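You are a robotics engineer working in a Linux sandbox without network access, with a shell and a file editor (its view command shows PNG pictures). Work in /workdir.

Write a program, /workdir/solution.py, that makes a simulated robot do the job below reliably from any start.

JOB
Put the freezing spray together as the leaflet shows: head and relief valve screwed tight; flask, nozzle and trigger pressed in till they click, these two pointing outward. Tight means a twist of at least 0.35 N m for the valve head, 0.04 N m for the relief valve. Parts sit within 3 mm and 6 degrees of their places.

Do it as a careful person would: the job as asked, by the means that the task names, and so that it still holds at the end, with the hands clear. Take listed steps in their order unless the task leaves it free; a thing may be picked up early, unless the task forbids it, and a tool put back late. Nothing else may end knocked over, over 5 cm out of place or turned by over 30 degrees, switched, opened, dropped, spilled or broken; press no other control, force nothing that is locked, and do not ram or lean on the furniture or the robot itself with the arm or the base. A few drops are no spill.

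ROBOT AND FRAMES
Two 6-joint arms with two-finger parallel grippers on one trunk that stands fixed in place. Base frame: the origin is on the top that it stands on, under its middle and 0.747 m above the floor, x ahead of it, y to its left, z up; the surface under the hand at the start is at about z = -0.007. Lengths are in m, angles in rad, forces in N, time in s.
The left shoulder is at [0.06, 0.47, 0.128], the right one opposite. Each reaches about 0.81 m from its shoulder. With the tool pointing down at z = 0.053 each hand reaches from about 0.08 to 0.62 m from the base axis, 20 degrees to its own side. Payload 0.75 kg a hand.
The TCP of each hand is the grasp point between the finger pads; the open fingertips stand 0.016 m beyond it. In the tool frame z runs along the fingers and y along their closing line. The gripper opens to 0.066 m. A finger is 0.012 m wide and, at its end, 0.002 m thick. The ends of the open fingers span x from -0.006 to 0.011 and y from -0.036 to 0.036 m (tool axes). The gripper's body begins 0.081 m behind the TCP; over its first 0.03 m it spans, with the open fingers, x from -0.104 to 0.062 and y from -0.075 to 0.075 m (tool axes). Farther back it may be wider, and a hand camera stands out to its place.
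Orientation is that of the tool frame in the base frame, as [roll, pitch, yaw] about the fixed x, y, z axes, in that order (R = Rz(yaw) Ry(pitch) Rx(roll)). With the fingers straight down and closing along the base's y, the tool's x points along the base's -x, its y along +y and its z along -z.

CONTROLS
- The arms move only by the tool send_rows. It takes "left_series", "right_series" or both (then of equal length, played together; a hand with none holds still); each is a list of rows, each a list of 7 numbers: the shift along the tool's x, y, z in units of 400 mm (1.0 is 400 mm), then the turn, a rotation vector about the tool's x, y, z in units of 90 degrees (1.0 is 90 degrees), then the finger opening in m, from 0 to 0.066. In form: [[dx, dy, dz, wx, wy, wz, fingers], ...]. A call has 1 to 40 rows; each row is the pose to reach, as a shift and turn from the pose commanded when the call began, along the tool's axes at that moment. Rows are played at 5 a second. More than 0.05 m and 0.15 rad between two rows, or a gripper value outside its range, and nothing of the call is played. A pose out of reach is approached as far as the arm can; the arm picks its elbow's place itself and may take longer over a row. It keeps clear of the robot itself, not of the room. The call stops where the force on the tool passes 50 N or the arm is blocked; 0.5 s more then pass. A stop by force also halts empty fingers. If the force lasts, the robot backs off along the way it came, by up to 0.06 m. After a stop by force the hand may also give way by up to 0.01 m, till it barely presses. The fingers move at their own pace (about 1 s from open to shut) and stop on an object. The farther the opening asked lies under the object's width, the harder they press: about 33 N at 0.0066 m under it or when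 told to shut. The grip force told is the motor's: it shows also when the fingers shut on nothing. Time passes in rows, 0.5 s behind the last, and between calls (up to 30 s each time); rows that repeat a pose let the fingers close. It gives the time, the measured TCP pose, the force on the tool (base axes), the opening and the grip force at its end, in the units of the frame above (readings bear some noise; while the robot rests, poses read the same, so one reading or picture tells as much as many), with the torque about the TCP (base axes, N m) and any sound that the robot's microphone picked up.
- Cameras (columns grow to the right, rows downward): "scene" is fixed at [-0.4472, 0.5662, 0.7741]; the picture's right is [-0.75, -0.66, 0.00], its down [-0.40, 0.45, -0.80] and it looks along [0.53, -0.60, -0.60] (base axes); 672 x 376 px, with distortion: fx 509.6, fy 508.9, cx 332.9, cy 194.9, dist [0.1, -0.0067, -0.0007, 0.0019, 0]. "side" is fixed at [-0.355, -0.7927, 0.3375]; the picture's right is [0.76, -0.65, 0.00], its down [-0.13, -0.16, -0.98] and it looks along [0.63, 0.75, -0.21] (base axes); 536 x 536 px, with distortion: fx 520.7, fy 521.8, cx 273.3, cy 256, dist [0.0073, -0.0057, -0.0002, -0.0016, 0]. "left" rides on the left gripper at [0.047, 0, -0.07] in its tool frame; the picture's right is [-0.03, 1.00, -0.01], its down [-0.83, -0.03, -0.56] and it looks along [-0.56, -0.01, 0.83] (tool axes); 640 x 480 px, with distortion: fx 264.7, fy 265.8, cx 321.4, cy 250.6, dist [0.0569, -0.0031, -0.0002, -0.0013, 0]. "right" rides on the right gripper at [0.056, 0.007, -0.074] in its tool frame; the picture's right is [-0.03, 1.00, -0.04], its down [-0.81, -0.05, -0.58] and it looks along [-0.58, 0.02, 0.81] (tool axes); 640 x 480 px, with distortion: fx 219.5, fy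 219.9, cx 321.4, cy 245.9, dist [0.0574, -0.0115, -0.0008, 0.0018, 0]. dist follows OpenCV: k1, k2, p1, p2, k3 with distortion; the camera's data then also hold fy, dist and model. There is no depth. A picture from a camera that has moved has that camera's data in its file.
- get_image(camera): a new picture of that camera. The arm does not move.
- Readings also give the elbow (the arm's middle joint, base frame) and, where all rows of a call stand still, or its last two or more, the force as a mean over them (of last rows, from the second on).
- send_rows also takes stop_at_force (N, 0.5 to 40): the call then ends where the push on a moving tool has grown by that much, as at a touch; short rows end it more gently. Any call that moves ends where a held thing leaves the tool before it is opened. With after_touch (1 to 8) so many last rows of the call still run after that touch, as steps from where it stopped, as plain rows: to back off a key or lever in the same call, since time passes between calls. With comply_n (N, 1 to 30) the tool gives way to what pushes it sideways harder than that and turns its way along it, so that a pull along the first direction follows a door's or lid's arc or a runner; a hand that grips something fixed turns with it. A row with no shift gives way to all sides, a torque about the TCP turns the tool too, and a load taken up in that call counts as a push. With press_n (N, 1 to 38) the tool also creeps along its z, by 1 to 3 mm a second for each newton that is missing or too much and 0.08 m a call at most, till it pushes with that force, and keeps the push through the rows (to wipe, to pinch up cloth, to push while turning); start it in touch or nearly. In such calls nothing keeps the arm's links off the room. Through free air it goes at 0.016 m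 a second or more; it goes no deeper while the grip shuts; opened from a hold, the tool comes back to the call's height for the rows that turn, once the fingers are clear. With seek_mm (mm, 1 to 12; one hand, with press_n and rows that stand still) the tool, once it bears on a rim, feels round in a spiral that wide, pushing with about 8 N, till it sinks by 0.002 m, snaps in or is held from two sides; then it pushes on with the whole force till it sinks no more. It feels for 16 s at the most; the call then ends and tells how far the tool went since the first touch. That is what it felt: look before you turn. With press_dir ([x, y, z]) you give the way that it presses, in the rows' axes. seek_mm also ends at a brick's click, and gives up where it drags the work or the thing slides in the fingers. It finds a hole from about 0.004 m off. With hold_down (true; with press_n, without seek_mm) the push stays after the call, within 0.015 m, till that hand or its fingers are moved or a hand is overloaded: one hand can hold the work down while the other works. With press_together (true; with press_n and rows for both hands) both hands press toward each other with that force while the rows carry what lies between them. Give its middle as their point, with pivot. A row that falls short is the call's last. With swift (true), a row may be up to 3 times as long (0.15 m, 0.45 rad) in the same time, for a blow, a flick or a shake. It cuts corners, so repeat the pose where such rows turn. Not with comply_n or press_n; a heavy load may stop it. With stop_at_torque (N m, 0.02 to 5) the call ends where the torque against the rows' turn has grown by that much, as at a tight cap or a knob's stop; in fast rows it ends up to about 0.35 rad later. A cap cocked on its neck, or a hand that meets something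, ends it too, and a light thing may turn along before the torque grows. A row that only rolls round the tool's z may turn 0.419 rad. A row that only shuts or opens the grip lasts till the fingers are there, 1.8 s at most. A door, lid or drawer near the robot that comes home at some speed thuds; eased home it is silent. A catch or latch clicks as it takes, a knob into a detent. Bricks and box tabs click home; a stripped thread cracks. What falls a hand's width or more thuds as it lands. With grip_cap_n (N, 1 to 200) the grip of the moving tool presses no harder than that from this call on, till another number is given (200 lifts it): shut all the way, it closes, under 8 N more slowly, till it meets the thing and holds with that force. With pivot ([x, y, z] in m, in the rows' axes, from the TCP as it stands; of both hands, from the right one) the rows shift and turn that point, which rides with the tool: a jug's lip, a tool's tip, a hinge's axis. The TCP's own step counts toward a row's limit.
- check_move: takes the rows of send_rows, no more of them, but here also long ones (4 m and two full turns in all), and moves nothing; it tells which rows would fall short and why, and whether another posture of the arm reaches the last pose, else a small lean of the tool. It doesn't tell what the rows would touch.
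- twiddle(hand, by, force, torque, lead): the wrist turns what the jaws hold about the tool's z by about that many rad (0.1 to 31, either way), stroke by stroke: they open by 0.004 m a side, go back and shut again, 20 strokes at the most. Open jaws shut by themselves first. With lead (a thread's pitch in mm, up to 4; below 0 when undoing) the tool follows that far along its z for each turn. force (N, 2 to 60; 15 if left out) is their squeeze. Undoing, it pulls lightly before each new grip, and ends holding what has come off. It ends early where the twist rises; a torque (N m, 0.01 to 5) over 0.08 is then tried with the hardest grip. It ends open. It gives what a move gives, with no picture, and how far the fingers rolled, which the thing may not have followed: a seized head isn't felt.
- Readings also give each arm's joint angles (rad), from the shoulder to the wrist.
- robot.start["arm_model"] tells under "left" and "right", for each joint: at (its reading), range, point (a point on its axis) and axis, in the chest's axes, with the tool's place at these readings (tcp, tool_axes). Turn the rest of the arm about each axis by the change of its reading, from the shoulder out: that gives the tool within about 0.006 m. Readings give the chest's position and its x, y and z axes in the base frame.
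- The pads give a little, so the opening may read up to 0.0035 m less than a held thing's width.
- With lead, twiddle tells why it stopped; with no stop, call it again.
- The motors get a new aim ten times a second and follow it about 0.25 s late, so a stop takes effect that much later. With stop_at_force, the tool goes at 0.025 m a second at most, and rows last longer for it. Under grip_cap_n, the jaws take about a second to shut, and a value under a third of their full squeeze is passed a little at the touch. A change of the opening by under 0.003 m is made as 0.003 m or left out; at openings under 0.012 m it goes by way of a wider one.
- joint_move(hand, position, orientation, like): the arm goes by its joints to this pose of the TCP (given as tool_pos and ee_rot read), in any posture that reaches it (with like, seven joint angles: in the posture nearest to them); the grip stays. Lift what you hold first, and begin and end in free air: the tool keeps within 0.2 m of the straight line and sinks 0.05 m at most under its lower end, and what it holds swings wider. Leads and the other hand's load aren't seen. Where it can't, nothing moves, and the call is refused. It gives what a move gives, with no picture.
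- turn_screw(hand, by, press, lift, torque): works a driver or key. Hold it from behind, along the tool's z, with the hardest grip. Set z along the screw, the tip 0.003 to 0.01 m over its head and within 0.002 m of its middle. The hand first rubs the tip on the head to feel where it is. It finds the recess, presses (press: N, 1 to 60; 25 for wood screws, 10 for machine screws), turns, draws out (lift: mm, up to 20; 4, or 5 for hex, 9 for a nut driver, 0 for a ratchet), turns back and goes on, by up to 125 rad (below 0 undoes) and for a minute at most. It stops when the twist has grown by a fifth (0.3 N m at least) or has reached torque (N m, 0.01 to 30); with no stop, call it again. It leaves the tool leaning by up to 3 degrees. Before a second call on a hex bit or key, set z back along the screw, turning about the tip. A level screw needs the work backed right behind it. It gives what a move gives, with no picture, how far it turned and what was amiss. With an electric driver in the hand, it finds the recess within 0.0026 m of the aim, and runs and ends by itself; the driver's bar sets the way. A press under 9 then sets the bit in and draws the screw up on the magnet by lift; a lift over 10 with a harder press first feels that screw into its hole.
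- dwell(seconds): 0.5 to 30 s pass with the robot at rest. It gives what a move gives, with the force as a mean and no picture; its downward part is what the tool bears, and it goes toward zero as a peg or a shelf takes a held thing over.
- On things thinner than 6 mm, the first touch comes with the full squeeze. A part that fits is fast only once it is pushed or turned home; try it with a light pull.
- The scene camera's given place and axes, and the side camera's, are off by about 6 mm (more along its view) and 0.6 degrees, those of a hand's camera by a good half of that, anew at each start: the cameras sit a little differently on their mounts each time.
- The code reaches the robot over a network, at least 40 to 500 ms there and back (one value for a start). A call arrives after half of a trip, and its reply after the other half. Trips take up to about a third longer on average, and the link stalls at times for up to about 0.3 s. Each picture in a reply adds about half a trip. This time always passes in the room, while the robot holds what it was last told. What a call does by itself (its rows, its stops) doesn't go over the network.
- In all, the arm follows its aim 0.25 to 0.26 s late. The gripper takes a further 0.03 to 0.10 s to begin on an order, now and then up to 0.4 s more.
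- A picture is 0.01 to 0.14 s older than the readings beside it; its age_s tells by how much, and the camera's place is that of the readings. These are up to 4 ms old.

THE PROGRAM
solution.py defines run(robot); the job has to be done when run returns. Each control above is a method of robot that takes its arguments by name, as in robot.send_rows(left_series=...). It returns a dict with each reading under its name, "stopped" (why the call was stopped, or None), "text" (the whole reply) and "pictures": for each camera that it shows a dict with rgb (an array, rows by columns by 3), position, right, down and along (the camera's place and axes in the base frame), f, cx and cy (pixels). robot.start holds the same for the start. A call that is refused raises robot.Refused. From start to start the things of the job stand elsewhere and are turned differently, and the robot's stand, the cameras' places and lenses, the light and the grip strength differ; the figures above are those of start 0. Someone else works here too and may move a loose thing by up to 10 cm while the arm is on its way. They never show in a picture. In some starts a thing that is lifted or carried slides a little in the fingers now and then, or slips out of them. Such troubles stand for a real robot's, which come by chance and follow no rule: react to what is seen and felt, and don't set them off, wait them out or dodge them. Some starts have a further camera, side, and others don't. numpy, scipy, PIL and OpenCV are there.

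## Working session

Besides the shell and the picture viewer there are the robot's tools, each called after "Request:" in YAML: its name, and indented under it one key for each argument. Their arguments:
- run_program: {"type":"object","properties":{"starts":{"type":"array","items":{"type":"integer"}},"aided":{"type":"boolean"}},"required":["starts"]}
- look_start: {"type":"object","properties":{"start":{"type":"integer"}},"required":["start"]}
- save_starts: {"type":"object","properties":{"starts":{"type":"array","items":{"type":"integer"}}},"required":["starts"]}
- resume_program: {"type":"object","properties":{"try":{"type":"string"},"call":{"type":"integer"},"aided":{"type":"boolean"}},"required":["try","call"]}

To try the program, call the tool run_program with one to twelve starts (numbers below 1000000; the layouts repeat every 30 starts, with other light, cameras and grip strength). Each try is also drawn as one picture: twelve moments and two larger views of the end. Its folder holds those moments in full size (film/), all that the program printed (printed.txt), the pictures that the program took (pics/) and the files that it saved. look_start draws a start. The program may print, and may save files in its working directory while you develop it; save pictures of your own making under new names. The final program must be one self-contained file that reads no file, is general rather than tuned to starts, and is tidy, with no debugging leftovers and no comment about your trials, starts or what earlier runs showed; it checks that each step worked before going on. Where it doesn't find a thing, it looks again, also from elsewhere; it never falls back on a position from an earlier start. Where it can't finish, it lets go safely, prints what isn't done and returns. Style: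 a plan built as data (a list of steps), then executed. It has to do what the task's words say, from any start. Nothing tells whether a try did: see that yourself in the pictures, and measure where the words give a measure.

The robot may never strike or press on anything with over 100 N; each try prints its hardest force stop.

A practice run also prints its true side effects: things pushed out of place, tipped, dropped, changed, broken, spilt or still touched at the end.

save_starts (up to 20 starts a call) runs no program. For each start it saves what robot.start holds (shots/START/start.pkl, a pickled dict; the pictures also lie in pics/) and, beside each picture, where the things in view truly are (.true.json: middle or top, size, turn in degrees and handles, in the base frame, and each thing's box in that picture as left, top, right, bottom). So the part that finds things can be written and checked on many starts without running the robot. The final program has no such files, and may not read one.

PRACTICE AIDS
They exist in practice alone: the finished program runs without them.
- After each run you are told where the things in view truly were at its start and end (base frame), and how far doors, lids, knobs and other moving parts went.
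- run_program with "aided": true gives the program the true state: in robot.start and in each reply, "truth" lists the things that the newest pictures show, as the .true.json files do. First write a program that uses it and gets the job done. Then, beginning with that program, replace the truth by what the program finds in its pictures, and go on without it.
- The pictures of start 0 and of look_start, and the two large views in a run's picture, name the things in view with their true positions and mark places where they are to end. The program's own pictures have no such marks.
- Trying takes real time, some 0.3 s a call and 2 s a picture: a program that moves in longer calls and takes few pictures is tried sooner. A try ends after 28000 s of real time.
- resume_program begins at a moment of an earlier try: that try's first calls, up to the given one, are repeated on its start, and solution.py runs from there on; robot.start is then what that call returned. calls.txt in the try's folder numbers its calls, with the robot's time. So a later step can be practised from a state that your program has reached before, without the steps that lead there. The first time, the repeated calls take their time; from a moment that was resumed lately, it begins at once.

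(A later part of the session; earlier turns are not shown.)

```bash
cd /workdir && cat lib/h_arm.py && cat w/dev.py && cat w/x6.py && cat w/build.sh
```

```text
# ---------------------------------------------------------------- the arms

class Setback(Exception):
    """A step did not go as planned."""


TIPS = np.array([3, 0, 16.8]) * MM
FINE, FAIR, ROUGH = spread([0.5, 0.5, 1.5], 0.8), spread([0.9, 0.9, 1.5], 1), spread([2, 2, 3], 1.5)
WIDE_OPEN = 0.066


class Arm:
    """Moves a hand to true poses, aiming past each joint's sag and friction."""

    FRICTION = np.array([2.4, 13, 6, 2, 2.8, 2]) * 1e-3
    SCATTER = np.array([1.2, 2.5, 4, 0.8, 2.2, 1.2]) * 1e-3
    STIFFNESS = np.array([200, 290, 450, 60, 60, 20])
    REACH = 0.59
    RAIL = np.linspace([0, -55, -100], [0, 55, -100], 7) * MM

    def __init__(self, job, side):
        self.job, self.side = job, side
        self.tool = job.world.tools[side]
        self.aim, self.fingers = self.tool.joints, WIDE_OPEN
        self.bias, self.stand = np.zeros(6), None
        self.sign = np.sign(self.tool.shoulder[1])
        self.inward = -self.sign * np.pi / 2

    @property
    def pose(self):
        return self.tool.pose

    def reading(self, name):
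        return np.array(self.job.reply[f"{self.side}_{name}"])

    def station(self, x, y, z):
        """The hand looking down and inward, with y counted toward its own side."""
        return frame([x, self.sign * y, z], pointing(self.inward))

    def swing(self, pose):
        """How far the hand is turned from facing inward, the way round that the wrist can."""
        ahead = bearing(apply(pose, -0.2 * Z) - self.tool.shoulder)
        return wrap(ahead - self.inward) + wrap(bearing(pose[:3, 1]) - np.pi / 2 - ahead)

    def closing_along(self, line):
        """The less swung of the two yaws at which the fingers close along a line."""
        return self.inward + wrap(2 * (bearing(line) - self.inward) + np.pi) / 2

    def within_reach(self, pose):
        """The pose, drawn toward the shoulder if the arm would be stretched there."""
        wrist = apply(pose, -0.2 * Z) - self.tool.shoulder
        excess = norm(wrist[:2]) - np.sqrt(max(self.REACH ** 2 - wrist[2] ** 2, 0))
        return shifted(pose, -max(excess, 0) * unit(wrist * [1, 1, 0]))

    def as_read(self, pose):
        """Where the robot takes the hand to be at a true pose, as it keeps clear of itself."""
        return self.tool.linkage.forward(self.joints_for(pose))[0]

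    def strain(self, pose):
        """How ill a pose suits the arm: swung round, leaning, stretched or close to the shoulder."""
        if self.tool.joints_for(pose) is None:
            return np.inf
        rail = apply(self.as_read(pose), self.RAIL) - self.tool.shoulder
        cramped = (0.146 - norm(rail[:, :2]).min()) / 0.002
        stretched = (norm(apply(pose, -0.24 * Z) - self.tool.shoulder) - 0.57) / 0.006
        return (self.swing(pose) ** 2 / 2 + norm(pose[:2, 2] / 0.25) ** 2
                + max(cramped, stretched, 0) ** 2)

    def joints_for(self, goal):
        joints = self.tool.joints_for(goal)
        if joints is None:
            raise Setback(f"the {self.side} arm does not reach")
        return joints

    def aim_for(self, joints, change, force=0.0):
        """The aim that leaves the joints here after a change, pressing down with a force."""
        lift = self.tool.linkage.forward(joints)[1][2]
        lever = abs(lift[1])
        sag = np.array([0, 0.06 * lever - 0.006, 0.016 * lever, 0, 0, 0]) + self.bias
        friction = self.FRICTION + np.array([0, 0.018 * (lever - 0.3), 0, 0, 0, 0])
        sense = np.sign(change) * (abs(change) > 0.0005)
        return joints - sag + sense * friction - lift * force / self.STIFFNESS

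    def send(self, aims, **options):
        """Play joint aims as rows."""
        for first in range(0, len(aims), 40):
            back = inverse(self.tool.linkage.forward(self.aim)[0])
            steps = [back @ self.tool.linkage.forward(aim)[0] for aim in aims[first:first + 40]]
            rows = [np.r_[s[:3, 3] / 0.4, rotvec(s[:3, :3]) / (np.pi / 2), self.fingers].tolist()
                    for s in steps]
            reply = self.job.call("send_rows", **{self.side + "_series": rows}, **options)
            self.aim = aims[first + len(rows) - 1]
            if reply["stopped"]:
                self.job.anchor()  # a stop makes both arms forget their aims
                raise Setback(reply["stopped"])
            if "out of reach" in reply["text"]:
                self.job.anchor(self)

    def anchor(self, joints=None):
        """Give the arm an absolute aim where it stands, so that later rows start from a known one."""
        joints = self.tool.joints if joints is None else joints
        aim = self.aim_for(joints, joints - self.tool.joints) + self.bias
        pose = self.tool.linkage.forward(aim)[0]
        self.job.call("joint_move", hand=self.side, position=pose[:3, 3].tolist(),
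                      orientation=Rotation.from_matrix(pose[:3, :3]).as_euler("xyz").tolist(),
                      like=np.insert(aim, 2, 0).tolist())
        self.aim, self.bias = aim, np.zeros(6)

    def change_posture(self, goal):
        """Go to a goal by the joints; only short stages take the wrist through its stretch."""
        *stages, last = np.linspace(self.tool.joints, self.joints_for(goal), 15)[1:]
        for joints in stages:
            with suppress(Setback):
                self.anchor(joints)
        self.anchor(last)

    def move(self, *goals, step=0.033):
        """Go through the goals along straight lines."""
        aims, pose, joints = [], self.pose, self.tool.joints
        for goal in map(self.within_reach, goals):
            way = twist_between(pose, goal)
            count = int(max(norm(way[:3]) / step, norm(way[3:]) / 0.11)) + 1
            for i in range(count):
                before, joints = joints, self.joints_for(nudged(pose, way * (i + 1) / count))
                aims.append(self.aim_for(joints, (joints - before) * count))
            pose = goal
        self.send(aims + aims[-1:] * 2)

    def correction(self, goal, lever, leeway):
        """A small joint change toward the goal by as few joints as will do, and the miss."""
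        reach, weights = self.pose[:3, :3] @ lever, 1 / leeway[:, None]
        miss = (weights * carried(twist_between(self.pose, goal)[:, None], reach))[:, 0]
        slopes = weights * carried(self.tool.jacobian, reach)
        options = []
        for moving in product((0, 1), repeat=6):
            used = slopes * moving
            change = np.linalg.lstsq(used, miss, rcond=1e-3)[0]
            options.append((norm(used @ change - miss) ** 2 + np.sum((used * self.SCATTER) ** 2) / 2,
                            change))
        return min(options, key=lambda option: option[0])[1], norm(miss)

    def settle(self, goal, lever=TIPS, leeway=FINE):
        """Ease the hand onto a goal, minding most the point at this lever in the tool's axes."""
        if self.correction(goal, lever, spread(6, 2))[1] > 1:
            self.move(goal, step=0.02)
        for enough in np.maximum(np.linspace(0.2, 2.4, 12), 1.2):
            change, miss = self.correction(goal, lever, leeway)
            if miss < enough or not change.any():
                return
            joints = self.tool.joints + change
            self.send([self.aim_for(joints, change)] * 2)
            self.bias = np.clip(self.bias + 0.3 * (self.tool.joints - joints), -0.012, 0.012)

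    def creep(self, goal, force=0.0):
        joints = self.joints_for(goal)
        self.send([self.aim_for(joints, joints - self.tool.joints, force)] * 2)

    def bear(self, force):
        """Press down where the hand stands, or over where it has taken its stand."""
        joints, ways = self.tool.joints, np.linalg.pinv(self.tool.jacobian, 1e-2)
        if self.stand is not None:
            joints = self.stand + ways[:, 2] * (self.tool.jacobian[2] @ (joints - self.stand))
        self.send([self.aim_for(joints, -0.005 * ways[:, 2], force)] * 3)

    def grip(self, opening, **options):
        """Set the fingers, and let the arm stop pressing."""
        self.fingers = float(np.clip(opening, 0, WIDE_OPEN))
        self.send([self.aim_for(self.tool.joints, np.zeros(6))] * 4, **options)

    def roll(self, angle, opening, **options):
        """Set the fingers, then turn the last joint alone, clockwise as seen from the wrist."""
        lead = [self.aim] * (0 if opening == self.fingers else 2)
        sense = np.sign(self.tool.jacobian[3:, 5] @ self.pose[:3, 2]) * np.eye(6)[5]
        shares = np.linspace(0, angle, int(abs(angle) / 0.33) + 2)[1:]
        self.fingers = opening
        self.send(lead + [self.aim + sense * share for share in (*shares, angle)], **options)

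    def view(self):
        data = self.job.robot.get_image(camera=self.side)["pictures"][self.side]
        return View(self.job.world.cameras[self.side], self.job.reply, data)


# ======== development wrapper (not part of the final program)
import os,pickle,time,traceback
cv2.setNumThreads(1)
np.set_printoptions(precision=1,suppress=True,linewidth=220)
NAMES=dict(foot='spray foot',flask='spray flask',sleeve='insulating sleeve',ring='seal ring',tube='dip tube',head='valve head',valve='relief valve',nozzle='spray nozzle',trigger='spray trigger',stand='spray parts stand')
TRUTH={}; LOG=[]; TILES=[]; FITS=[]; _out=open('log.txt','w')
def say(*a): _out.write(' '.join(str(x) for x in a)+'\n'); _out.flush()
_print=print
def print(*a): say('##',*a); _print(*a)
def tpose(n):
    T=TRUTH; k=T['spray flask']['size'][2]/.127 if 'spray parts stand' not in T else T['spray parts stand']['size'][0]/.22
    t=T[NAMES[n]]; R=rot(Z*(t.get('yaw',0)+(180 if n=='trigger' else 0))*DEG)
    z=t['foot_top_z'][0] if 'foot_top_z' in t else t['top_z']-.0045*k
    return frame(np.r_[t['centre'][:2],z+(.05*k if n=='trigger' else 0)]+R@X*k*dict(nozzle=-.0285,trigger=-.0155).get(n,0),R)
def tile(fit,label='',S=200):
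    o=fit.outline()
    if o is None: return None
    lo,hi=o.pixels.min(0),o.pixels.max(0); c=(lo+hi)/2; s=S*.7/max((hi-lo).max(),30)
    im=cv2.warpAffine(fit.picture.rgb[...,::-1].clip(0,255).astype(np.uint8),np.array([[s,0,S/2-s*c[0]],[0,s,S/2-s*c[1]]]),(S,S),flags=cv2.INTER_CUBIC); im=(255*(im/255)**.8).astype(np.uint8)
    for u in o.pixels: cv2.circle(im,tuple(int(v) for v in ((u-c)*s+S/2)*8),6,(255,255,0),-1,cv2.LINE_AA,3)
    im=im[::-1,::-1].copy()
    for col,t in(((0,0,0),3),((0,255,255),1)): cv2.putText(im,f'{label} {fit.support:.2f} s{fit.seen:.1f} m{fit.surprise:.1f}',(2,12),0,.4,col,t)
    return im
class Short(dict):
    def __repr__(s): return f"<{s['name'].split()[-1]} {s['centre']} y{s.get('yaw')} t{s.get('tilt')} z{s.get('foot_top_z',s.get('top_z'))}>"
class Spy:
    def __init__(s,r): s.r=r; s.start=r.start; s.Refused=r.Refused; s.note(r.start,'start',{})
    def note(s,r,name,kw):
        TRUTH.update({t['name']:Short(t) for t in r.get('truth',[])}); LOG.append(dict(r,call=name,kw=kw,pictures={c:{**p,'rgb':None} for c,p in r.get('pictures',{}).items()}))
    def __getattr__(s,name):
        def f(**kw):
            if time.time()-T0>CAP or os.path.exists('/workdir/STOP'): raise RuntimeError('time cap')
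            r=getattr(s.r,name)(**kw); s.note(r,name,kw)
            if 'time' in r:
                h=kw.get('hand') or('left' if 'left_series' in kw else 'right'); o={a:(len(b) if "series" in a else np.round(b,3).tolist()) for a,b in kw.items() if "hand" not in kw}
                extra=[l for l in r['text'].split('\n') if not l.startswith(('time','left_','right_','chest','left joints','right joints')) and l.strip()]
                say(f"  {CALL0[0]+len(LOG)-1} t{r['time']} {name.replace('send_rows','')}{h[0] if 'hand' in kw else ''}",str(o).replace('_series','').replace("'",''),np.array(r[h+'_tool_pos'])*1000,'F',r[h+'_ft_force'],'T',r[h+'_wrist_torque'],f"op{r[h+'_opening']*1000:.1f} g{r[h+'_gripper_force']}",*extra)
            return r
        return f
_fit=World.fit; QUIET=[0]
def _logged(self,thing,view):
    f=_fit(self,thing,view)
    if f and not QUIET[0] and f.seen>.2 and f.length>30:
        label=f"{view.n}{view.camera.parent.side[0]} {thing.name}"
        say(f'    fit {label} sup{f.support:.2f} seen{f.seen:.2f} len{f.length:.0f} m{f.surprise:.1f}',f.twist/spread(1,1))
        key=lambda b:next((k for k,s in SHAPES.items() if s.solids[0] is b.shape.solids[0]),None) or ('trunk' if b.shape is TRUNK_SHAPE else next(round(t.opening/MM,1) for t in self.tools.values() if t.body().shape is b.shape))
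        FITS.append(dict(n=view.n,side=view.camera.parent.side,cast=view.camera.cast,camera=f.camera,prior=f.prior,bodies=[(key(b),b.pose,b.scale) for b in(f.body,*f.screens)],support=f.support,held=isinstance(thing.parent,Tool)))
        if f.support<.55 or f.surprise>4:
            t=tile(f,label)
            if t is not None: TILES.append(t)
    return f
World.fit=_logged
def _wrap(cls,name,before=None,after=None):
    g=getattr(cls,name)
    def f(*a,**k):
        if before: before(*a,**k)
        r=g(*a,**k)
        if after: after(r,*a,**k)
        return r
    setattr(cls,name,f)
def _q(v): QUIET[0]=v
_wrap(World,'search',lambda *a:_q(1),lambda r,w,t,V,*a:(_q(0),say('search',t.name,len(V),r,t.pose[:3,3]*1000,f'{bearing(t.pose[:3,0])/DEG:.0f}',TRUTH.get(NAMES[t.name]))))
_wrap(View,'__init__',after=lambda r,v,*a:setattr(v,'n',len(LOG)-1))
_wrap(Handler,'sink',after=lambda r,j,a,g:say('sink left',f'{r*1000:.1f}',j.clicked))
_wrap(Handler,'pick',after=lambda r,j,a,n:say('in hand',n,f'swing {a.swing(a.pose)/DEG:.0f}',(j.world.body(j.things[n],j.things[n].local).world(PARTS[n].tips*Z)-TIPS)*1000,j.things[n].local[:2,2]/DEG,f'op {a.tool.opening*1000-PARTS[n].width*j.world.scale:.1f}'))
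_wrap(Job,'turn',after=lambda r,j,n,a:say('turn',n,f'{a/DEG:.0f}: {r*100:.0f} hold {j.holder.reading("ft_force")[2]:.0f}',rel(n),TRUTH.get('spray foot','')))
_wrap(Handler,'inspect',after=lambda r,j,a,*N:say('seen',*[f"{n}{(j.things[n].local-j.seat(n))[:3,3]*1000}t{np.arccos(min(j.things[n].local[2,2],1))/DEG:.0f} / {rel(n)}" for n in N if n!='foot'],r or ''))
def ringoff():
    if not TRUTH: return ''
    o=np.mean([TRUTH[NAMES[n]]['centre'][:2] for n in('flask','sleeve','foot')],0); c=np.array(TRUTH['seal ring']['corners'])[:,:2]-o; s=np.linalg.lstsq(np.c_[2*c,np.ones(4)],(c**2).sum(1),rcond=None)[0]
    return (2*s[:2]+TRUTH['seal ring']['centre'][:2]-o)/3*1000
def rstate():
    if not TRUTH: return 0,0,0
    t,f,h=TRUTH['seal ring'],TRUTH['spray flask'],TRUTH['valve head']
    o=np.array(h['centre'][:2])*.6+.4*np.array(f['centre'][:2])
    c=(np.array(t['corners'])[:,:2]-o)*1000; s=np.linalg.lstsq(np.c_[2*c,np.ones(4)],(c**2).sum(1),rcond=None)[0]
    e=(s[:2]+2*(t['centre'][:2]-o)*1000)/3
    return round(float(norm(e)),1),round(bearing(e)/DEG),h['yaw']-f['yaw']
def _ringlog(r,j,a,*N):
    t=j.things['ring']
    if 'ring' in N and isinstance(t.parent,Tool) and TRUTH:
        c=np.array(TRUTH['seal ring']['corners']); n=unit(np.cross(c[2]-c[0],c[3]-c[1])); say('ring est',(t.pose-j.things['flask'].pose)[:3,3]*1000,t.pose[:2,2]/DEG,'true',(tpose('flask')[:3,3]-TRUTH['seal ring']['centre'])*-1000-2.2*Z,n[:2]*np.sign(n[2])/DEG)
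_wrap(Handler,'look',after=_ringlog)
_wrap(Handler,'look',after=lambda r,j,a,*N:[say('yaw',f'{twist_between(j.seat(n),j.things[n].local)[5]/DEG:.1f}',rel(n)) for n in N[-1:] if n in('trigger','nozzle') and j.things[n].parent is j.things['head']])
_wrap(Job,'ring_bulge',after=lambda r,j,s:say('bulge',f'{norm(r):.2f}',rstate(),f'{bearing(r)/DEG:.0f}'))
_wrap(Job,'ring_offset',after=lambda r,j:say('offset',f'{r:.2f}',rstate(),f'tint {j.ring_tint:.0f}'))
_wrap(Job,'catch_flask',after=lambda r,j,y:print('caught flask',not j.popped))
_wrap(Handler,'stand_up',after=lambda r,j,a,n:say('stood',rel(n)))
def rel(n):
    """true pose of a part on its carrier"""
    try:
        k=TRUTH['spray parts stand']['size'][0]/.22; L=inverse(tpose(PARTS[n].on))@tpose(n)
        return f"{n}{L[:3,3]*1000-np.array(PARTS[n].seat)*k}y{wrap(bearing(L[:3,0])-bearing(PARTS[n].seat))/DEG:.0f}t{TRUTH[NAMES[n]].get('tilt',0)}"
    except KeyError: return ''
def _nodes(j): w=j.world; return [None,w.table,j.spot,*w.things.values(),*w.tools.values(),*[t.parent for t in w.tools.values()],*w.cameras.values()]
def _plain(o): return {k:v for k,v in vars(o).items() if isinstance(v,(int,float,str,np.ndarray,np.generic)) or k in('mounted','strokes','misses')}
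CALL0=[0]; START0=[None]
def checkpoint(j,name):
    w=j.world; N=_nodes(j); n=CALL0[0]+len(LOG)-1; A=[None,*j.arms]
    pickle.dump(dict(call=n,belief=(w.belief.mean,w.belief.cov),nodes=[(N.index(x.parent),_plain(x)) for x in N[1:]],arms=[_plain(a) for a in j.arms],job=_plain(j),roles={k:A.index(getattr(j,k)) for k in('holder','worker','steadying')},truth={k:dict(v) for k,v in TRUTH.items()},reply={k:v for k,v in j.reply.items() if k!='pictures'}),open(f'ck_{name}.pkl','wb'))
    if not os.path.exists('start.pkl'): pickle.dump(START0[0] or j.robot.start,open('start.pkl','wb'))
    return n
def restore(robot,run,step):
    d=pickle.load(open(f'/workdir/runs/{run}/ck_{step}.pkl','rb')); robot.start=START0[0]=pickle.load(open(f'/workdir/runs/{run}/start.pkl','rb')); j=Job(robot); j.reply=d['reply']; w=j.world; N=_nodes(j); CALL0[0]=d['call']
    w.belief.mean,w.belief.cov=d['belief']; vars(j).update(d['job']); TRUTH.update({k:Short(v) for k,v in d['truth'].items()})
    for x,(p,v) in zip(N[1:],d['nodes']): x.parent=N[p]; vars(x).update(v)
    for a,v in zip(j.arms,d['arms']): vars(a).update(v)
    for k,i in d['roles'].items(): setattr(j,k,[None,*j.arms][i])
    return j
def resume(robot,prefix):
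    import glob
    J=lambda r:np.r_[r['left_joint angles'],r['right_joint angles']]
    p=min(glob.glob(f'/workdir/runs/{prefix}*/ck_*.pkl'),key=lambda p:norm(J(pickle.load(open(p,'rb'))['reply'])-J(robot.start)))
    say('resumed',p); return restore(robot,p.split('/')[-2],p.split('ck_')[-1][:-4])
CAP=globals().get('CAP',4700); _attempt=attempt; T0=time.time()
def attempt(job,action,*a):
    i=next((i for i,s in enumerate(PLAN) if s[1:]==(action,*a)),None)
    if os.path.exists('/workdir/STOP') or os.path.exists('STOP'): raise RuntimeError('stopped by hand')
    n=checkpoint(job,i) if i is not None and not os.path.exists(f'ck_{i}.pkl') else CALL0[0]+len(LOG)-1
    say(f'== {i} {action.__name__}',*a,f'call {n} real {time.time()-T0:.0f} k {job.world.scale:.3f}')
    r=_attempt(job,action,*a)
    if TRUTH and i is not None and i>1: say('true',*[rel(n) for n in(a or job.mounted[1:]*(i>12))])
    return r
_run=run
def run(robot):
    t0=time.time(); c0=time.process_time()
    try: _run(Spy(robot))
    except Exception: say(traceback.format_exc()); print("CRASH",traceback.format_exc()[-200:])
    finally:
        print(f'{len(LOG)} calls, {time.time()-t0:.0f} s, cpu {time.process_time()-c0:.0f} s'); pickle.dump(LOG,open('log.pkl','wb')); pickle.dump(FITS,open('fits.pkl','wb'))
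        for j in range(0,len(TILES),60):
            tl=TILES[j:j+60]
            while len(tl)%10: tl.append(0*tl[0])
            cv2.imwrite(f'fits{j//60}.jpg',np.vstack([np.hstack(tl[i:i+10]) for i in range(0,len(tl),10)]),[1,92])
_wrap(Handler,'put_on_rest',after=lambda r,j,a,n:say('rested',n,j.off_rest(n),TRUTH.get(NAMES[n])))

CAP=5400
def redraws(j):
    """dev only: ring offsets after easing by various angles"""
    rng=np.random.default_rng(int(abs(j.robot.start['left_tool_pos'][0])*1e7)); j.ring_offset(); j.come_over('head',j.stroke_start()-55*DEG)
    for e in np.r_[rng.permutation([38,55,75]),rng.permutation([38,55,75])]:
        j.worker.roll(wrap(j.worker.inward+j.worker.swing(j.worker.pose)-j.stroke_start()+e*DEG),j.gape('head'))
        ok=j.tighten('head',j.stroke_start()-e*DEG,e*DEG); say('redraw',e,ok,rstate())
PLAN.insert([i for i,s in enumerate(PLAN) if s[1] is Job.seat_ring][0],('redraws',redraws))
#!/bin/bash
# build.sh [final | experiment files...]
cd /workdir
if [ "$1" = final ]; then cat lib/*.py > solution.py; else cat lib/*.py "$@" w/dev.py > solution.py; fi
python3 -m py_compile solution.py && wc -l solution.py
```

```bash
cd /workdir && sed -n 1,400p lib/i_handling.py
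```

```text
# ---------------------------------------------------------------- handling the parts

@dataclass(frozen=True)
class Part:
    """Where a part goes and how it is held; lengths in mm."""

    on: str              # what carries it in the end
    seat: tuple          # its place on that
    entry: float         # how far over its place it begins to engage
    bears: float         # if it stops higher over its place than this, it has caught on an edge
    tips: float          # how high on it the fingertips take hold
    width: float         # how far they are open then
    room: float = 16     # how much wider they come to it; less, inside a soft, round part
    grip: float = 0      # the opening that they are told, to take hold
    lean: float = 0      # how far the hand leans, for room or for reach
    thread: float = 0    # how far over its place it rests until it is screwed down
    clicks: bool = False
    ledge: tuple = None  # the finger opening and height at which it can be pushed from above


PARTS = {
    "foot": Part("spot", (0, 0, 0), 5, 8, 13, 32.5, room=-14, grip=40),
    "flask": Part("foot", (0, 0, 8), 18, 5, 107, 33.7, clicks=True, ledge=(37, 104.9)),
    "sleeve": Part("flask", (0, 0, 17.9), 109, 5, 53, 55.3),
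    "ring": Part("flask", (0, 0, 104.9), 29, 5, -6, 39, room=18, grip=39),
    "tube": Part("flask", (0, 0, 34.3), 93, 4, 99.5, 12.8, lean=12 * DEG),
    "head": Part("flask", (0, 0, 109.2), 32, 12, 13, 51.2, thread=7.5),
    "valve": Part("head", (0, 0, 36.5), 9, 5.7, 15, 17, thread=3.2),
    "trigger": Part("head", (-PEG_OFFSET, 0, 38.2), 11, 7, 5, 13.8, clicks=True, ledge=(0, 22)),
    "nozzle": Part("head", (PEG_OFFSET, 0, 38.2), 11, 7, 23.5, 5.4, clicks=True, ledge=(8, 20.8)),
}

ON_PEGS = ("nozzle", "trigger")
# How far beside its rest a part only balances on an edge of the stand, in mm.
BALANCING = {"tube": (14, 45), "nozzle": (4, 22), "trigger": (11, 25)}
AROUND = np.array([rot(angle * DEG * Z) @ X for angle in range(0, 360, 4)])
FEELERS = [(0, 0), (0, 0), (1.3, 0), (-1.3, 0), (0, 1.3), (0, -1.3)]
PARKED = (0.18, 0.38, 0.22)
ROUNDS = ([PARKED, (0.18, 0.28, 0.22), (0.18, 0.18, 0.22), (0.18, 0.08, 0.22)],
          [(0.28, 0.42, 0.29), (0.28, 0.3, 0.29), (0.28, 0.14, 0.29), (0.08, 0.22, 0.22),
           (0.08, 0.31, 0.22)])
SEARCH_ORDER = ("foot", "ring", "valve", "stand", "head", "tube", "nozzle", "trigger", "sleeve",
                "flask")


@dataclass(frozen=True)
class Berth:
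    """A place to lower a part into: on what, where on that, and by which things it is seen."""

    carrier: Node
    local: np.ndarray
    marks: list

    @property
    def pose(self):
        return self.carrier.pose @ self.local


class Handler:
    """Finds, takes, carries and seats parts."""

    def __init__(self, robot):
        self.robot, self.reply = robot, robot.start
        self.world = World(robot.start)
        self.things = self.world.things
        self.arms = [Arm(self, side) for side in self.world.tools]
        self.spot = Node(self.world.belief, self.world.table)
        self.mounted = []
        self.steadying = None
        self.source, self.gripped, self.shown = None, 0.0, 0.0
        self.misses = []
        self.clicked = self.popped = False
        self.ring_tint = 0.0

    def call(self, control, **arguments):
        try:
            self.reply = getattr(self.robot, control)(**arguments)
        except self.robot.Refused as refusal:
            raise Setback(f"a move was refused: {refusal}") from refusal
        self.world.read(self.reply)
        self.listen(str(self.reply.get("heard")))
        return self.reply

    def listen(self, heard):
        """Once the flask has popped out of the foot, the next click is that of the flask."""
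        for sound in re.findall("pop|snap|click", heard):
            self.clicked |= sound != "pop" and not self.popped
            self.popped = sound == "pop"

    def anchor(self, *arms):
        """Give arms known aims again. One that rests on the sleeve aims where it stands."""
        for arm in arms or self.arms:
            arm.aim = arm.tool.joints
            if arm is not self.steadying or arm.fingers:
                with suppress(Setback):
                    arm.anchor()

    def load(self, arm):
        return next((thing for thing in self.things.values() if thing.parent is arm.tool), None)

    def carrier(self, name):
        return self.things.get(PARTS[name].on, self.spot)

    def apart(self, one, other):
        """How far two things are from each other, if their places are known."""
        one, other = self.things[one], self.things[other]
        return norm((one.pose - other.pose)[:2, 3]) if one.parent and other.parent else np.inf

    def off_rest(self, name):
        """How far a part lies from its rest, in mm along the stand's axes."""
        stand = self.world.body(self.things["stand"])
        return stand.local(self.things[name].pose[:3, 3]) - RESTS.get(name, 0)

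    def seat(self, name, over=0.0):
        """A part's place on its carrier, pointing outward."""
        place = PARTS[name].seat
        return turned(frame((place + over * Z) * self.world.mm), bearing(place))

    def hand_at(self, pose, height, yaw, lean=0.0):
        """The hand facing yaw, with its fingertips so many mm up the axis of a pose."""
        axes = pointing(yaw - bearing(pose[:3, 0]), lean)
        return pose @ frame(height * self.world.mm * Z, axes) @ frame(-TIPS)

    # Looking

    def look(self, arm, *names):
        """Take a picture, and tell for each thing how far it shows where it is believed to be."""
        view = arm.view()
        return {name: self.world.observe(self.things[name], view, 0.2) for name in names}

    def review(self, arm, wanted):
        """Check what lies loose in sight, search for what has moved, and tell if one thing shows."""
        view, seen = arm.view(), []
        for name in SEARCH_ORDER:
            thing = self.things[name]
            if thing.parent is self.world.table or name == wanted:
                thing.loosen(spread([1, 1, 0], [0, 0, 0 if thing.round else 1]))
                merit = self.world.observe(thing, view, 0.25 if name == wanted else 0.5)
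                if merit > 0 or (merit < -0.15 or name == wanted) and self.locate([name], [view]):
                    seen.append(name)
        return wanted in seen

    def unsettle(self, shift=1.0):
        """The spray may have slid and turned, and its soft foot gives under the holding hand."""
        sag = 1.5 if self.steadying else 0
        self.things["foot"].loosen(spread([shift, shift, sag], [sag / 5, sag / 5, 0]))
        if "head" in self.mounted:
            self.things["head"].loosen(spread(0, [0, 0, 1.5]))

    def lose(self, name):
        self.things[name].parent = None
        raise Setback(f"the {name} is not where it was")

    def lost(self):
        return [name for name in SEARCH_ORDER if not self.things[name].parent]

    def locate(self, names, views):
        names = [name for name in names if not self.locate_on_carrier(name, views)]
        found = [self.world.locate(self.things[name], views) for name in names]
        for thing in (self.things[name] for name in ("ring", "valve") if name in names):
            if thing.parent and self.things["stand"].parent:
                floor = self.world.floor_under(thing.pose, thing.shape.points)
                thing.tie(frame(floor * self.world.mm * Z), spread([np.inf, np.inf, 0.5], np.inf))
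        self.world.read(self.reply)
        return all(found)

    def locate_on_carrier(self, name, views):
        """Search for a part over its place, where it may have been left or have caught."""
        if name == "stand" or PARTS[name].on not in self.mounted:
            return False
        thing, carrier = self.things[name], self.carrier(name)
        span = spread([5, 5, 7], [15, 15, 0 if thing.round else 16])
        seats = product({name, "nozzle"} if name == "trigger" else {name},
                        np.arange(0, min(PARTS[name].entry, 25), 10))
        places = [pose for seat in seats
                  for pose in all_turns(carrier.pose @ self.seat(*seat), 1 if thing.round else 12)]
        return self.world.search(thing, views, carrier, places, span, span / 2)

    def find(self, *names):
        """Look over the table with the free hands, and again from elsewhere, till these are found."""
        for stations in ROUNDS:
            views = []
            for arm in self.arms:
                if arm is not self.steadying and not self.load(arm):
                    self.make_way(arm)
                    arm.fingers = WIDE_OPEN
                    for station in stations:
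                        self.travel(arm, arm.station(*station))
                        views.append(arm.view())
            self.locate(self.lost(), views)
            for name in set(names) & set(self.lost()) & set(SIDE_HOLDS):
                if self.mounted or stations is ROUNDS[-1]:
                    self.world.locate_fallen(self.things[name], views)
                    self.world.read(self.reply)
            missing = [name for name in names if not self.things[name].parent]
            if not missing:
                return
        raise Setback("not found: " + ", ".join(missing))

    # Moving

    def travel(self, arm, goal):
        """Take the hand and its load to a goal, or over it, on a taut line over everything."""
        start, load, count = arm.pose, self.load(arm), 36
        relief = self.world.relief(arm.tool, load)
        bodies = [arm.tool.body(), arm.tool.body(opening=arm.fingers)]
        bodies += [self.world.body(load)] if load else []
        points = apply(inverse(start), np.vstack([b.world(b.shape.points) for b in bodies]))
        swing = (arm.swing(goal) - arm.swing(start)) * np.r_[0, 0, 0, Z] * (start[2, 2] < -0.7)
        way, routes = twist_between(start, nudged(goal, -swing)), []
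        for pace in (1, 3, 1 / 3):
            poses = [nudged(nudged(start, way * share), swing * share ** pace)
                     for share in np.linspace(0, 1, count + 1)]
            heights = [pose[2, 3] + max(relief.lack(apply(pose, points), 0.016).max() + 0.012, 0)
                       for pose in poses]
            routes.append((max(heights) + 0.02 * (pace != 1), poses, np.array(heights)))
        _, poses, heights = min(routes, key=lambda route: route[0])
        corners = sorted(ConvexHull([*enumerate(heights), (0, -1), (count, -1)]).vertices)[:-2]
        route = [shifted(poses[i], (np.interp(i, corners, heights[corners]) - poses[i][2, 3]) * Z)
                 for i in sorted({*corners, *range(0, count, 9)})]
        if route[0][2, 3] > start[2, 3] + 0.002:
            arm.move(route[0], step=0.012)
        arm.move(*route[1:])

    def arrive(self, arm, goal):
        """Travel to a goal in free air and renew the arm's aim there, for it drifts call by call."""
        self.travel(arm, arm.within_reach(goal))
        with suppress(Setback):
            arm.anchor()

    def make_way(self, arm):
        for other in self.arms:
            if other is not arm and other is not self.steadying:
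                self.park(other)

    def parked(self, arm):
        return norm((arm.pose - arm.station(*PARKED))[:3, 3]) < 0.03

    def park(self, arm):
        if not self.parked(arm):
            self.travel(arm, arm.station(*PARKED))

    def roomiest(self, arm, name, poses, sequel=None):
        """Of some poses of the hand on a part, the one with most room that is not far swung.

        A sequel tells where the hand then has to go from each; it needs room there too.
        """
        relief = self.world.relief(arm.tool, self.things[name])
        hand = arm.tool.body(opening=self.gape(name)).shape.points * MM

        def crowding(pose):
            if arm.tool.joints_for(pose) is None:
                return np.inf
            return sum(ramp(relief.lack(apply(pose, hand), margin), -margin, 0).sum()
                       * (0.004 / margin) ** 2 for margin in (0.004, 0.01, 0.024))

        def cost(pose):
            tried = sum(norm(twist_between(pose, miss) / spread(12, 25)) < 1 for miss in self.misses)
            later = crowding(sequel(pose)) if sequel else 0
            return crowding(pose) + arm.strain(pose) + 3 * tried + later

        return min(poses, key=cost)

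    # Taking

    def width(self, name):
        width = SIDE_HOLDS[name][2] if self.things[name].crosswise else PARTS[name].width
        return width * self.world.mm

    def gape(self, name):
        room = 12 if self.things[name].crosswise else PARTS[name].room
        return min(self.width(name) + room * self.world.mm, WIDE_OPEN)

    def side_grasp(self, arm, name):
        """The hand's pose on a fallen part, in the part's frame."""
        (middle, line, width), back = SIDE_HOLDS[name], inverse(self.things[name].pose)
        across = unit(np.cross(line, back[:3, 2]))
        spins = (0,) if width < 10 else (-20, 0, 20)
        leans = (16,) if name == "tube" else (-12, 0, 16)
        poses = []
        for way, spin, lean in product((1, -1), spins, leans):
            axes = (rot(spin * DEG * line) @ rot(-lean * DEG * across)
                    @ np.c_[way * line, way * across, np.cross(line, across)])
            tips = (middle + (3.5 + width / 7) * axes[:, 2]) * self.world.mm
            poses.append(inverse(back) @ frame(tips, axes) @ frame(-TIPS))
        return back @ self.roomiest(
            arm, name, poses, lambda pose: self.perch(arm, name, back @ pose).pose @ back @ pose)

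    def rolled(self, pose):
        """Poses into which leaning fingers can roll the nozzle about its barrel."""
        barrel = frame(32.4 * self.world.mm * Z)
        return [pose @ barrel @ frame(0 * Z, rot(roll * DEG * X)) @ inverse(barrel)
                for roll in (-30, -20, 20, 30)]

    def grasp(self, arm, name):
        """The hand's pose on a part, in the part's frame."""
        part, thing, mm = PARTS[name], self.things[name], self.world.mm
        if thing.crosswise:
            return self.side_grasp(arm, name)
        stand, middle, tips = self.things["stand"], thing.pose, part.tips
        off_rest = self.off_rest(name)
        yaws = arm.inward + np.arange(-150, 151, 15) * DEG
        leans = [part.lean] if part.lean else [0, -10 * DEG, -20 * DEG]
        if name in ON_PEGS:
            yaws, leans = [bearing(-middle[:3, 0])], [0]
            if arm.tool.joints_for(self.hand_at(middle, tips, yaws[0])) is None:
                yaws = [bearing(middle[:3, 0])]
            if norm(off_rest[:2]) > 4:
                tips = max(tips, PIN + 2.5)
        elif name == "ring" and norm(off_rest / [8, 25, 6]) < 1:
            middle = shifted(middle, -np.clip(off_rest[0], -3.5, 3.5) * mm * stand.pose[:3, 0])
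            skews = [0] if self.apart("ring", "valve") > 0.055 else [-8, 0, 8]
            yaws = [bearing(way * stand.pose[:3, 1]) + skew * DEG for way in (1, -1) for skew in skews]
        elif name == "ring":
            tips, leans = 0, [0, 12 * DEG]
        poses = [self.hand_at(middle, tips, yaw, lean) for yaw in yaws for lean in leans]
        if name == "nozzle" and norm(off_rest[:2]) > 4:
            poses += [self.hand_at(pose, 28, yaws[0]) for pose in self.rolled(middle)]
        return inverse(thing.pose) @ self.roomiest(arm, name, poses)

    def pick(self, arm, name):
        part, thing = PARTS[name], self.things[name]
        arm.fingers, self.clicked = WIDE_OPEN, False
        grasp = self.grasp(arm, name)
        for _ in range(3):
            planned = thing.pose @ grasp
            self.arrive(arm, shifted(planned, 0.075 * Z))
            if not self.review(arm, name):
                self.lose(name)
            grasp = self.grasp(arm, name)
            if norm(twist_between(planned, thing.pose @ grasp) / spread(12, 20)) < 1:
                break
        arm.fingers = self.gape(name)
        arm.move(shifted(thing.pose @ grasp, 0.034 * Z), step=0.02)
        if self.look(arm, name)[name] < 0:
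            self.lose(name)
        arm.settle(shifted(thing.pose @ grasp, 0.026 * Z), leeway=FAIR)
        by_touch = thing.crosswise or name == "ring" and abs(apply(grasp, TIPS)[2]) < 0.001
        arm.move(shifted(thing.pose @ grasp, (0.007 if by_touch else 0.003) * Z), step=0.008)
        thing.loosen(spread([1, 1, 0], 0))
        if self.look(arm, name)[name] < -0.1:
            self.lose(name)
        if by_touch:
            self.sink(arm, shifted(thing.pose @ grasp, (0.002 if thing.crosswise else -0.001) * Z))
        else:
            arm.settle(thing.pose @ grasp, leeway=spread(0.8, 1))
        self.source = thing.pose
        self.misses.append(thing.pose @ grasp)
        if (arm.pose - thing.pose @ grasp)[2, 3] < 0.005:
            arm.grip(part.grip * self.world.mm)
        aside = abs((inverse(arm.pose) @ thing.pose @ grasp)[0, 3]) * (name in ON_PEGS and not by_touch)
        if abs(arm.tool.opening - self.width(name)) > 0.004 or aside > 0.0022:
            arm.grip(self.gape(name))
            thing.loosen(spread([3, 3, 0], [0, 0, 0 if thing.round else 6]))
            raise Setback(f"the fingers missed the {name}")
        held = inverse(arm.pose) @ turned(thing.pose, bearing(grasp[:3, 0]) * thing.round)
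        held[1, 3] *= name != "ring"
        if name == "nozzle" and not thing.crosswise:
            held = min([held, *self.rolled(held)], key=lambda pose: abs(pose[1, 2]))
        thing.put(arm.tool, held, spread(1, [1, 2, 1.5]))
        self.gripped, self.shown = arm.tool.opening, 0.0
        self.check_hold(arm, name)
        arm.move(shifted(arm.pose, 0.025 * Z), step=0.008)
        if name == "ring" and apply(grasp, TIPS)[2] < -0.003:
            arm.grip(35 * self.world.mm)  # clear of the bars; flat sides keep the ring from swivelling
        self.check_hold(arm, name)
        self.misses = []

    def check_hold(self, arm, name, *others):
        """See how a part lies in the fingers now, for it may have slid; tell how others show."""
        view = arm.view()
        fit = self.world.fit(self.things[name], view)
        # The same sight again would add only its errors.
        if not (fit and self.shown > 0 and fit.support > 0.38 + self.shown and fit.surprise < 1.5):
            self.follow_slide(self.things[name], view)
        if (self.shown > 0 or self.shown == 0 and name != "ring") and self.holds(arm, name):
            return {other: self.world.observe(self.things[other], view, 0.2) for other in others}
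        if name == "ring" or not self.holds(arm, name):
            self.things[name].parent = None
            arm.grip(self.gape(name))
        raise Setback(f"the {name} does not show in the fingers")

    def follow_slide(self, thing, view):
        for slide in (spread([0.6, 0.2, 0.7], [0.4, 1.5, 0.4]), spread([3, 0.5, 4], [1, 13, 2])):
            thing.loosen(slide, TIPS)
            if thing.name == "ring":
                self.world.choose_shape(thing, view, OVAL_RINGS)
            fit = self.world.fit(thing, view)
            if not fit or fit.support > 0.5 + max(self.shown - 0.12, 0):
                break
        self.shown = self.world.observe(thing, view, 0.2)

    def holds(self, arm, name):
        """Whether a part is still in the fingers; the limp ring does not show in their opening."""
        if name == "ring":
            return self.things[name].local[2, 3] < TIPS[2] + 0.006
        return self.gripped / 3 < arm.tool.opening < self.gripped + 0.004
```

```bash
cd /workdir && sed -n 400,660p lib/i_handling.py
```

```text
    # Seating

    def holding(self, name, berth, over, aside=(0, 0)):
        """The hand's pose that has the part in it so many mm over a berth."""
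        place = shifted(berth.local, np.r_[aside, over] * self.world.mm)
        return berth.carrier.pose @ place @ inverse(self.things[name].local)

    def best_turn(self, arm, name, berth, yaw=None):
        """A berth turned to suit the hand, or to have it face a yaw, if the part may be turned."""
        if name in ON_PEGS:
            return berth
        held = self.things[name].local
        poses = [pose @ inverse(held) for pose in all_turns(berth.pose, 36)]
        best = (self.roomiest(arm, name, poses) if yaw is None else
                max(poses, key=lambda pose: pose[:3, 1] @ pointing(yaw)[:, 1]))
        return replace(berth, local=inverse(berth.carrier.pose) @ best @ held)

    def place(self, arm, name, yaw=None):
        """Carry the held part over its place and lower it till it bears or clicks."""
        part = PARTS[name]
        berth = Berth(self.carrier(name), self.seat(name), self.mounted)
        berth = self.best_turn(arm, name, berth, yaw)
        self.size_up(arm, name, self.holding(name, berth, part.entry + 14))
        self.hover(arm, name, berth)
        if name == "ring":
            self.drop_ring(arm, berth)
            return
        height = self.lower(arm, name, berth, part.thread)
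        if part.clicks:
            self.press(arm, height * self.world.mm)

    def put_on_rest(self, arm, name):
        thing, stand, table = self.things[name], self.things["stand"], self.world.table
        berth = Berth(stand, frame(np.multiply(RESTS[name], self.world.mm)), ["stand"])
        berth = self.best_turn(arm, name, berth)
        stand.loosen(spread([1, 1, 0], [0, 0, 0.5]))
        self.hover(arm, name, berth)
        self.lower(arm, name, berth, 3)
        arm.grip(self.gape(name))
        thing.put(table, inverse(table.pose) @ berth.pose, spread([2, 2, 1], [3, 3, 5]))
        arm.move(shifted(arm.pose, 0.035 * Z), step=0.008)
        if self.look(arm, name)[name] < 0:
            self.lose(name)

    def hover(self, arm, name, berth):
        entry = PARTS[name].entry
        self.travel(arm, self.holding(name, berth, entry + 14))
        self.check_hold(arm, name, *berth.marks)
        arm.settle(self.holding(name, berth, entry + 6), self.things[name].local[:3, 3], ROUGH)
        self.check_hold(arm, name, *berth.marks)

    def lower(self, arm, name, berth, stop):
        """Feel the held part down to so many mm over a berth; tell how high it then is."""
        thing, height = self.things[name], PARTS[name].entry
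        for aside in FEELERS:
            arm.settle(self.holding(name, berth, height + 3, aside), thing.local[:3, 3],
                       ROUGH if name == "foot" else FINE)
            height = stop + self.sink(arm, self.holding(name, berth, stop, aside)) / self.world.mm
            if thing.crosswise:  # held so, it tips in the fingers rather than stop the hand
                self.check_hold(arm, name, *berth.marks)
                height = (thing.pose - berth.pose)[2, 3] / self.world.mm - 1
            if self.clicked or height < PARTS[name].bears:
                return height
            arm.creep(shifted(arm.pose, 0.004 * Z))
            self.unsettle()
            self.check_hold(arm, name, *berth.marks)
        raise Setback(f"the {name} caught on its way in")

    def drop_ring(self, arm, berth):
        hand = arm.tool.body(self.holding("ring", berth, 0))
        tips = self.world.body(self.things["flask"]).local(hand.world(hand.shape.points))[:, 2].min()
        arm.settle(self.holding("ring", berth, RIM + 2 - tips), self.things["ring"].local[:3, 3],
                   spread(0.7, 1.5))
        arm.roll(0, 49 * self.world.mm)
        # Should it cling to the fingers, it comes off round the neck.
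        arm.move(self.holding("ring", berth, 11), step=0.008)
        arm.roll(0, WIDE_OPEN)

    def perch(self, arm, name, grasp):
        """Where on its carrier a part can be left by a hand that holds it from the side."""
        carrier = self.carrier(name).pose
        outward = bearing(carrier[:3, 3] - arm.tool.shoulder) - bearing(carrier[:3, 0])
        yaw = outward - arm.sign * 18 * DEG - bearing(grasp[:3, 2])  # askew, the wrist stays bent
        seat = self.seat("nozzle" if name == "trigger" and np.cos(yaw) > 0 else name)
        return Berth(self.carrier(name), turned(frame(seat[:3, 3]), yaw), self.mounted)

    def stand_up(self, arm, name):
        """Turn a part that was picked up lying upright, and leave it loosely on its carrier."""
        part, thing, aloft = PARTS[name], self.things[name], arm.station(0.2, 0.3, 0.3)
        self.size_up(arm, name, self.hand_at(self.things["foot"].pose, 200, arm.inward))
        self.travel(arm, aloft)
        self.check_hold(arm, name)
        berth = self.perch(arm, name, inverse(thing.local))
        level = self.holding(name, berth, 0) @ frame(-0.04 * Z)
        level[2, 3] = 0.34
        arm.change_posture(level)
        try:
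            self.travel(arm, self.holding(name, berth, part.entry + 40) @ frame(-0.02 * Z))
            self.check_hold(arm, name, *berth.marks)
            self.hover(arm, name, berth)
            self.lower(arm, name, berth, 8.5 if name in ON_PEGS else part.thread)
            self.let_go(arm, name)
            thing.put(thing.parent, shifted(berth.local, 0.002 * Z), spread([1, 1, 3], [3, 3, 6]))
            arm.move(arm.pose @ frame(-0.04 * Z), step=0.007)
        finally:
            self.travel(arm, level)
            arm.change_posture(aloft)

    def ring_hook(self, arm):
        """Look whether the ring hangs on the neck's rim, and tell toward which side."""
        ring, flask = self.things["ring"], self.things["flask"]
        self.set_on("ring", 0)
        unseen, view = self.inspect(arm, "ring"), arm.view()
        covered = likeness("orange", view.colours(self.world.body(flask).world(13.6 * AROUND + RIM * Z)))
        lying = (ring.local - self.seat("ring"))[2, 3] < 0.005
        if covered.mean() > 0.06 and (unseen or lying):
            return unit(flask.pose[:3, :3] @ (covered @ AROUND))
        if unseen and not self.locate_on_carrier("ring", [view]):
            self.lose("ring")
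        if (ring.local - self.seat("ring"))[2, 3] < 0.005:
            top = view.colours(self.world.body(ring).world(20.4 * AROUND + 4.5 * Z))
            self.ring_tint = max(np.percentile(top @ ORANGE, 70), 15)
            return None
        return unit((flask.pose[:3, 3] - ring.pose[:3, 3] - 0.02 * ring.pose[:3, 2]) * [1, 1, 0])

    def unhook_ring(self, arm, side):
        """Brush the ring off the rim with the shut fingertips."""
        flask, yaw = self.things["flask"], arm.closing_along(side)
        self.travel(arm, self.hand_at(flask.pose, RIM + 18, yaw))
        self.look(arm, *self.mounted)
        arm.grip(0)
        for out, up in ((0, 8), (4, 1.5), (11, 1.5), (14, 1.5), (17, 1.5)):
            arm.settle(shifted(self.hand_at(flask.pose, RIM + up, yaw), out * self.world.mm * side),
                       leeway=spread(0.7, 1))

    def size_up(self, arm, name, above):
        """Stop beside the way down, where the held part does not hide the spray, and look."""
        if not self.mounted:
            return
        side = np.sign(above[:3, 1] @ [1, 0.7 * arm.sign, 0])
        for aside in ([0.02, 0.06 * side], [0.06, 0.04 * side]):
            self.travel(arm, arm.within_reach(shifted(above, above[:3, :2] @ aside * [1, 1, 0])))
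            for stray in (1, 6):
                self.unsettle(stray)
                if max(self.check_hold(arm, name, *self.mounted).values()) > 0.15:
                    return
        if not self.steadying:
            self.things["foot"].parent = None
        raise Setback("the spray is not where it was")

    def sink(self, arm, goal):
        """Lower the hand in short steps till it bears on something; tell how far it is from the goal."""
        top = height = (arm.pose - goal)[2, 3]
        stalls = 0
        while height > -0.002 and stalls < (2 if height < 0.003 else 3) and not self.clicked:
            step = 0.01 if 0.014 < height < top - 0.03 else 0.003
            arm.creep(shifted(goal, (height - step) * Z), 3 * stalls)
            before, height = height, (arm.pose - goal)[2, 3]
            stalls = stalls + 1 if before - height < 0.001 else 0
        return height

    def press(self, arm, height):
        """Press a part that is so high over its seat ever harder, till it clicks or the hand slips."""
        start, bounds = arm.pose, [0.003, 0.003, max(height, 0) + 0.003]
        try:
            for force in range(12, 45, 4):
                if self.clicked or norm((arm.pose - start)[:3, 3] / bounds) > 1:
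                    break
                arm.bear(force)
        except Setback:
            arm.anchor()
        arm.bear(0)

    def let_go(self, arm, name):
        """Take the fingers off a part that is in its place."""
        arm.grip(self.gape(name))
        while abs(arm.tool.opening - arm.fingers) > 0.005 and arm.pose[2, 3] < 0.16:
            arm.grip(arm.tool.opening + 0.002)
            arm.creep(shifted(arm.pose, 0.003 * Z))
            arm.grip(self.gape(name))
        self.set_on(name, PARTS[name].thread)

    def set_on(self, name, over):
        """Believe a part to be about this far over its place."""
        thing, carrier = self.things[name], self.carrier(name)
        local = inverse(carrier.pose) @ thing.pose
        if name == "foot":
            thing.put(self.world.table, frame([*thing.pose[:2, 3], 0]), spread([3, 3, 0.3], 0))
        else:
            seat = turned(frame(self.seat(name, over)[:3, 3]), bearing(local[:3, 0]))
            sigmas = spread([2, 2, 9], [9, 9, 0]) if name == "ring" else spread([1, 1, 3], [1, 1, 4])
            thing.put(carrier, seat, sigmas)
            self.unsettle()

    def push_home(self, arm, name):
        """Push a part the rest of its way with the fingertips."""
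        part, thing = PARTS[name], self.things[name]
        yaw, seat = arm.inward + arm.swing(arm.pose), self.seat(name)
        rise = max((thing.local - seat)[2, 3], 0) + 0.026
        self.travel(arm, shifted(self.hand_at(thing.parent.pose @ seat, part.ledge[1], yaw), rise * Z))
        thing.loosen(spread(0, [0, 0, 0 if thing.round else 5]))
        if self.look(arm, *self.mounted, name)[name] < -0.2:
            self.lose(name)
        arm.grip(part.ledge[0] * self.world.mm)
        goal = self.hand_at(thing.parent.pose @ seat, part.ledge[1], yaw)
        arm.settle(shifted(goal, (rise - 0.002 if part.ledge[0] else rise - 0.02) * Z))
        height = self.sink(arm, goal)
        if not thing.round:
            self.turn_outward(arm, name)
        self.press(arm, height)
        arm.move(shifted(arm.pose, 0.01 * Z), step=0.008)

    def turn_outward(self, arm, name):
        """Turn a part on its peg till it points outward; once it has clicked it no longer turns."""
        thing = self.things[name]
        for _ in range(6):
            thing.loosen(spread([0.5, 0.5, 1], [2, 2, 5]))
            seen = self.look(arm, *self.mounted, name)[name] > 0
            error = twist_between(self.seat(name), thing.local)[5]
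            if self.clicked or seen and abs(error) < 1.7 * DEG:
                return
            arm.roll(error, arm.fingers)
        raise Setback(f"the {name} does not point outward")

    def inspect(self, arm, *names):
        """Look at the spray from the side, if need be from several, till these parts show."""
        centre = self.things["foot"].pose[:3, 3]
        top = max(body.world(body.shape.points)[:, 2].max()
                  for body in (self.world.body(self.things[n]) for n in (*self.mounted, *names)))
        unseen = set(names)
        for swing in (0, 0.5, -0.3):
            yaw = bearing(centre - arm.tool.shoulder) - arm.sign * swing
            self.travel(arm, frame([*centre[:2], max(top + 0.03, 0.17)], pointing(yaw)) @ frame(0.09 * X))
            if arm.fingers < WIDE_OPEN:
                arm.grip(WIDE_OPEN)
            merits = self.look(arm, *dict.fromkeys([*self.mounted, *names]))
            unseen -= {name for name in names if merits[name] > 0}
            if not unseen:
                break
        return unseen

    def misplaced(self, name, over=0.0):
        """Whether a part is seen farther from its place than it may be."""
        thing = self.things[name]
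        miss = twist_between(self.seat(name, over), thing.local)
        middle = carried(miss[:, None], PARTS[name].tips * self.world.mm * Z)[:3, 0]
        turn = miss[3:] if name in ON_PEGS else turn_onto(Z, thing.local[:3, 2])
        return norm(middle) > 0.003 or norm(turn) > 6 * DEG
```

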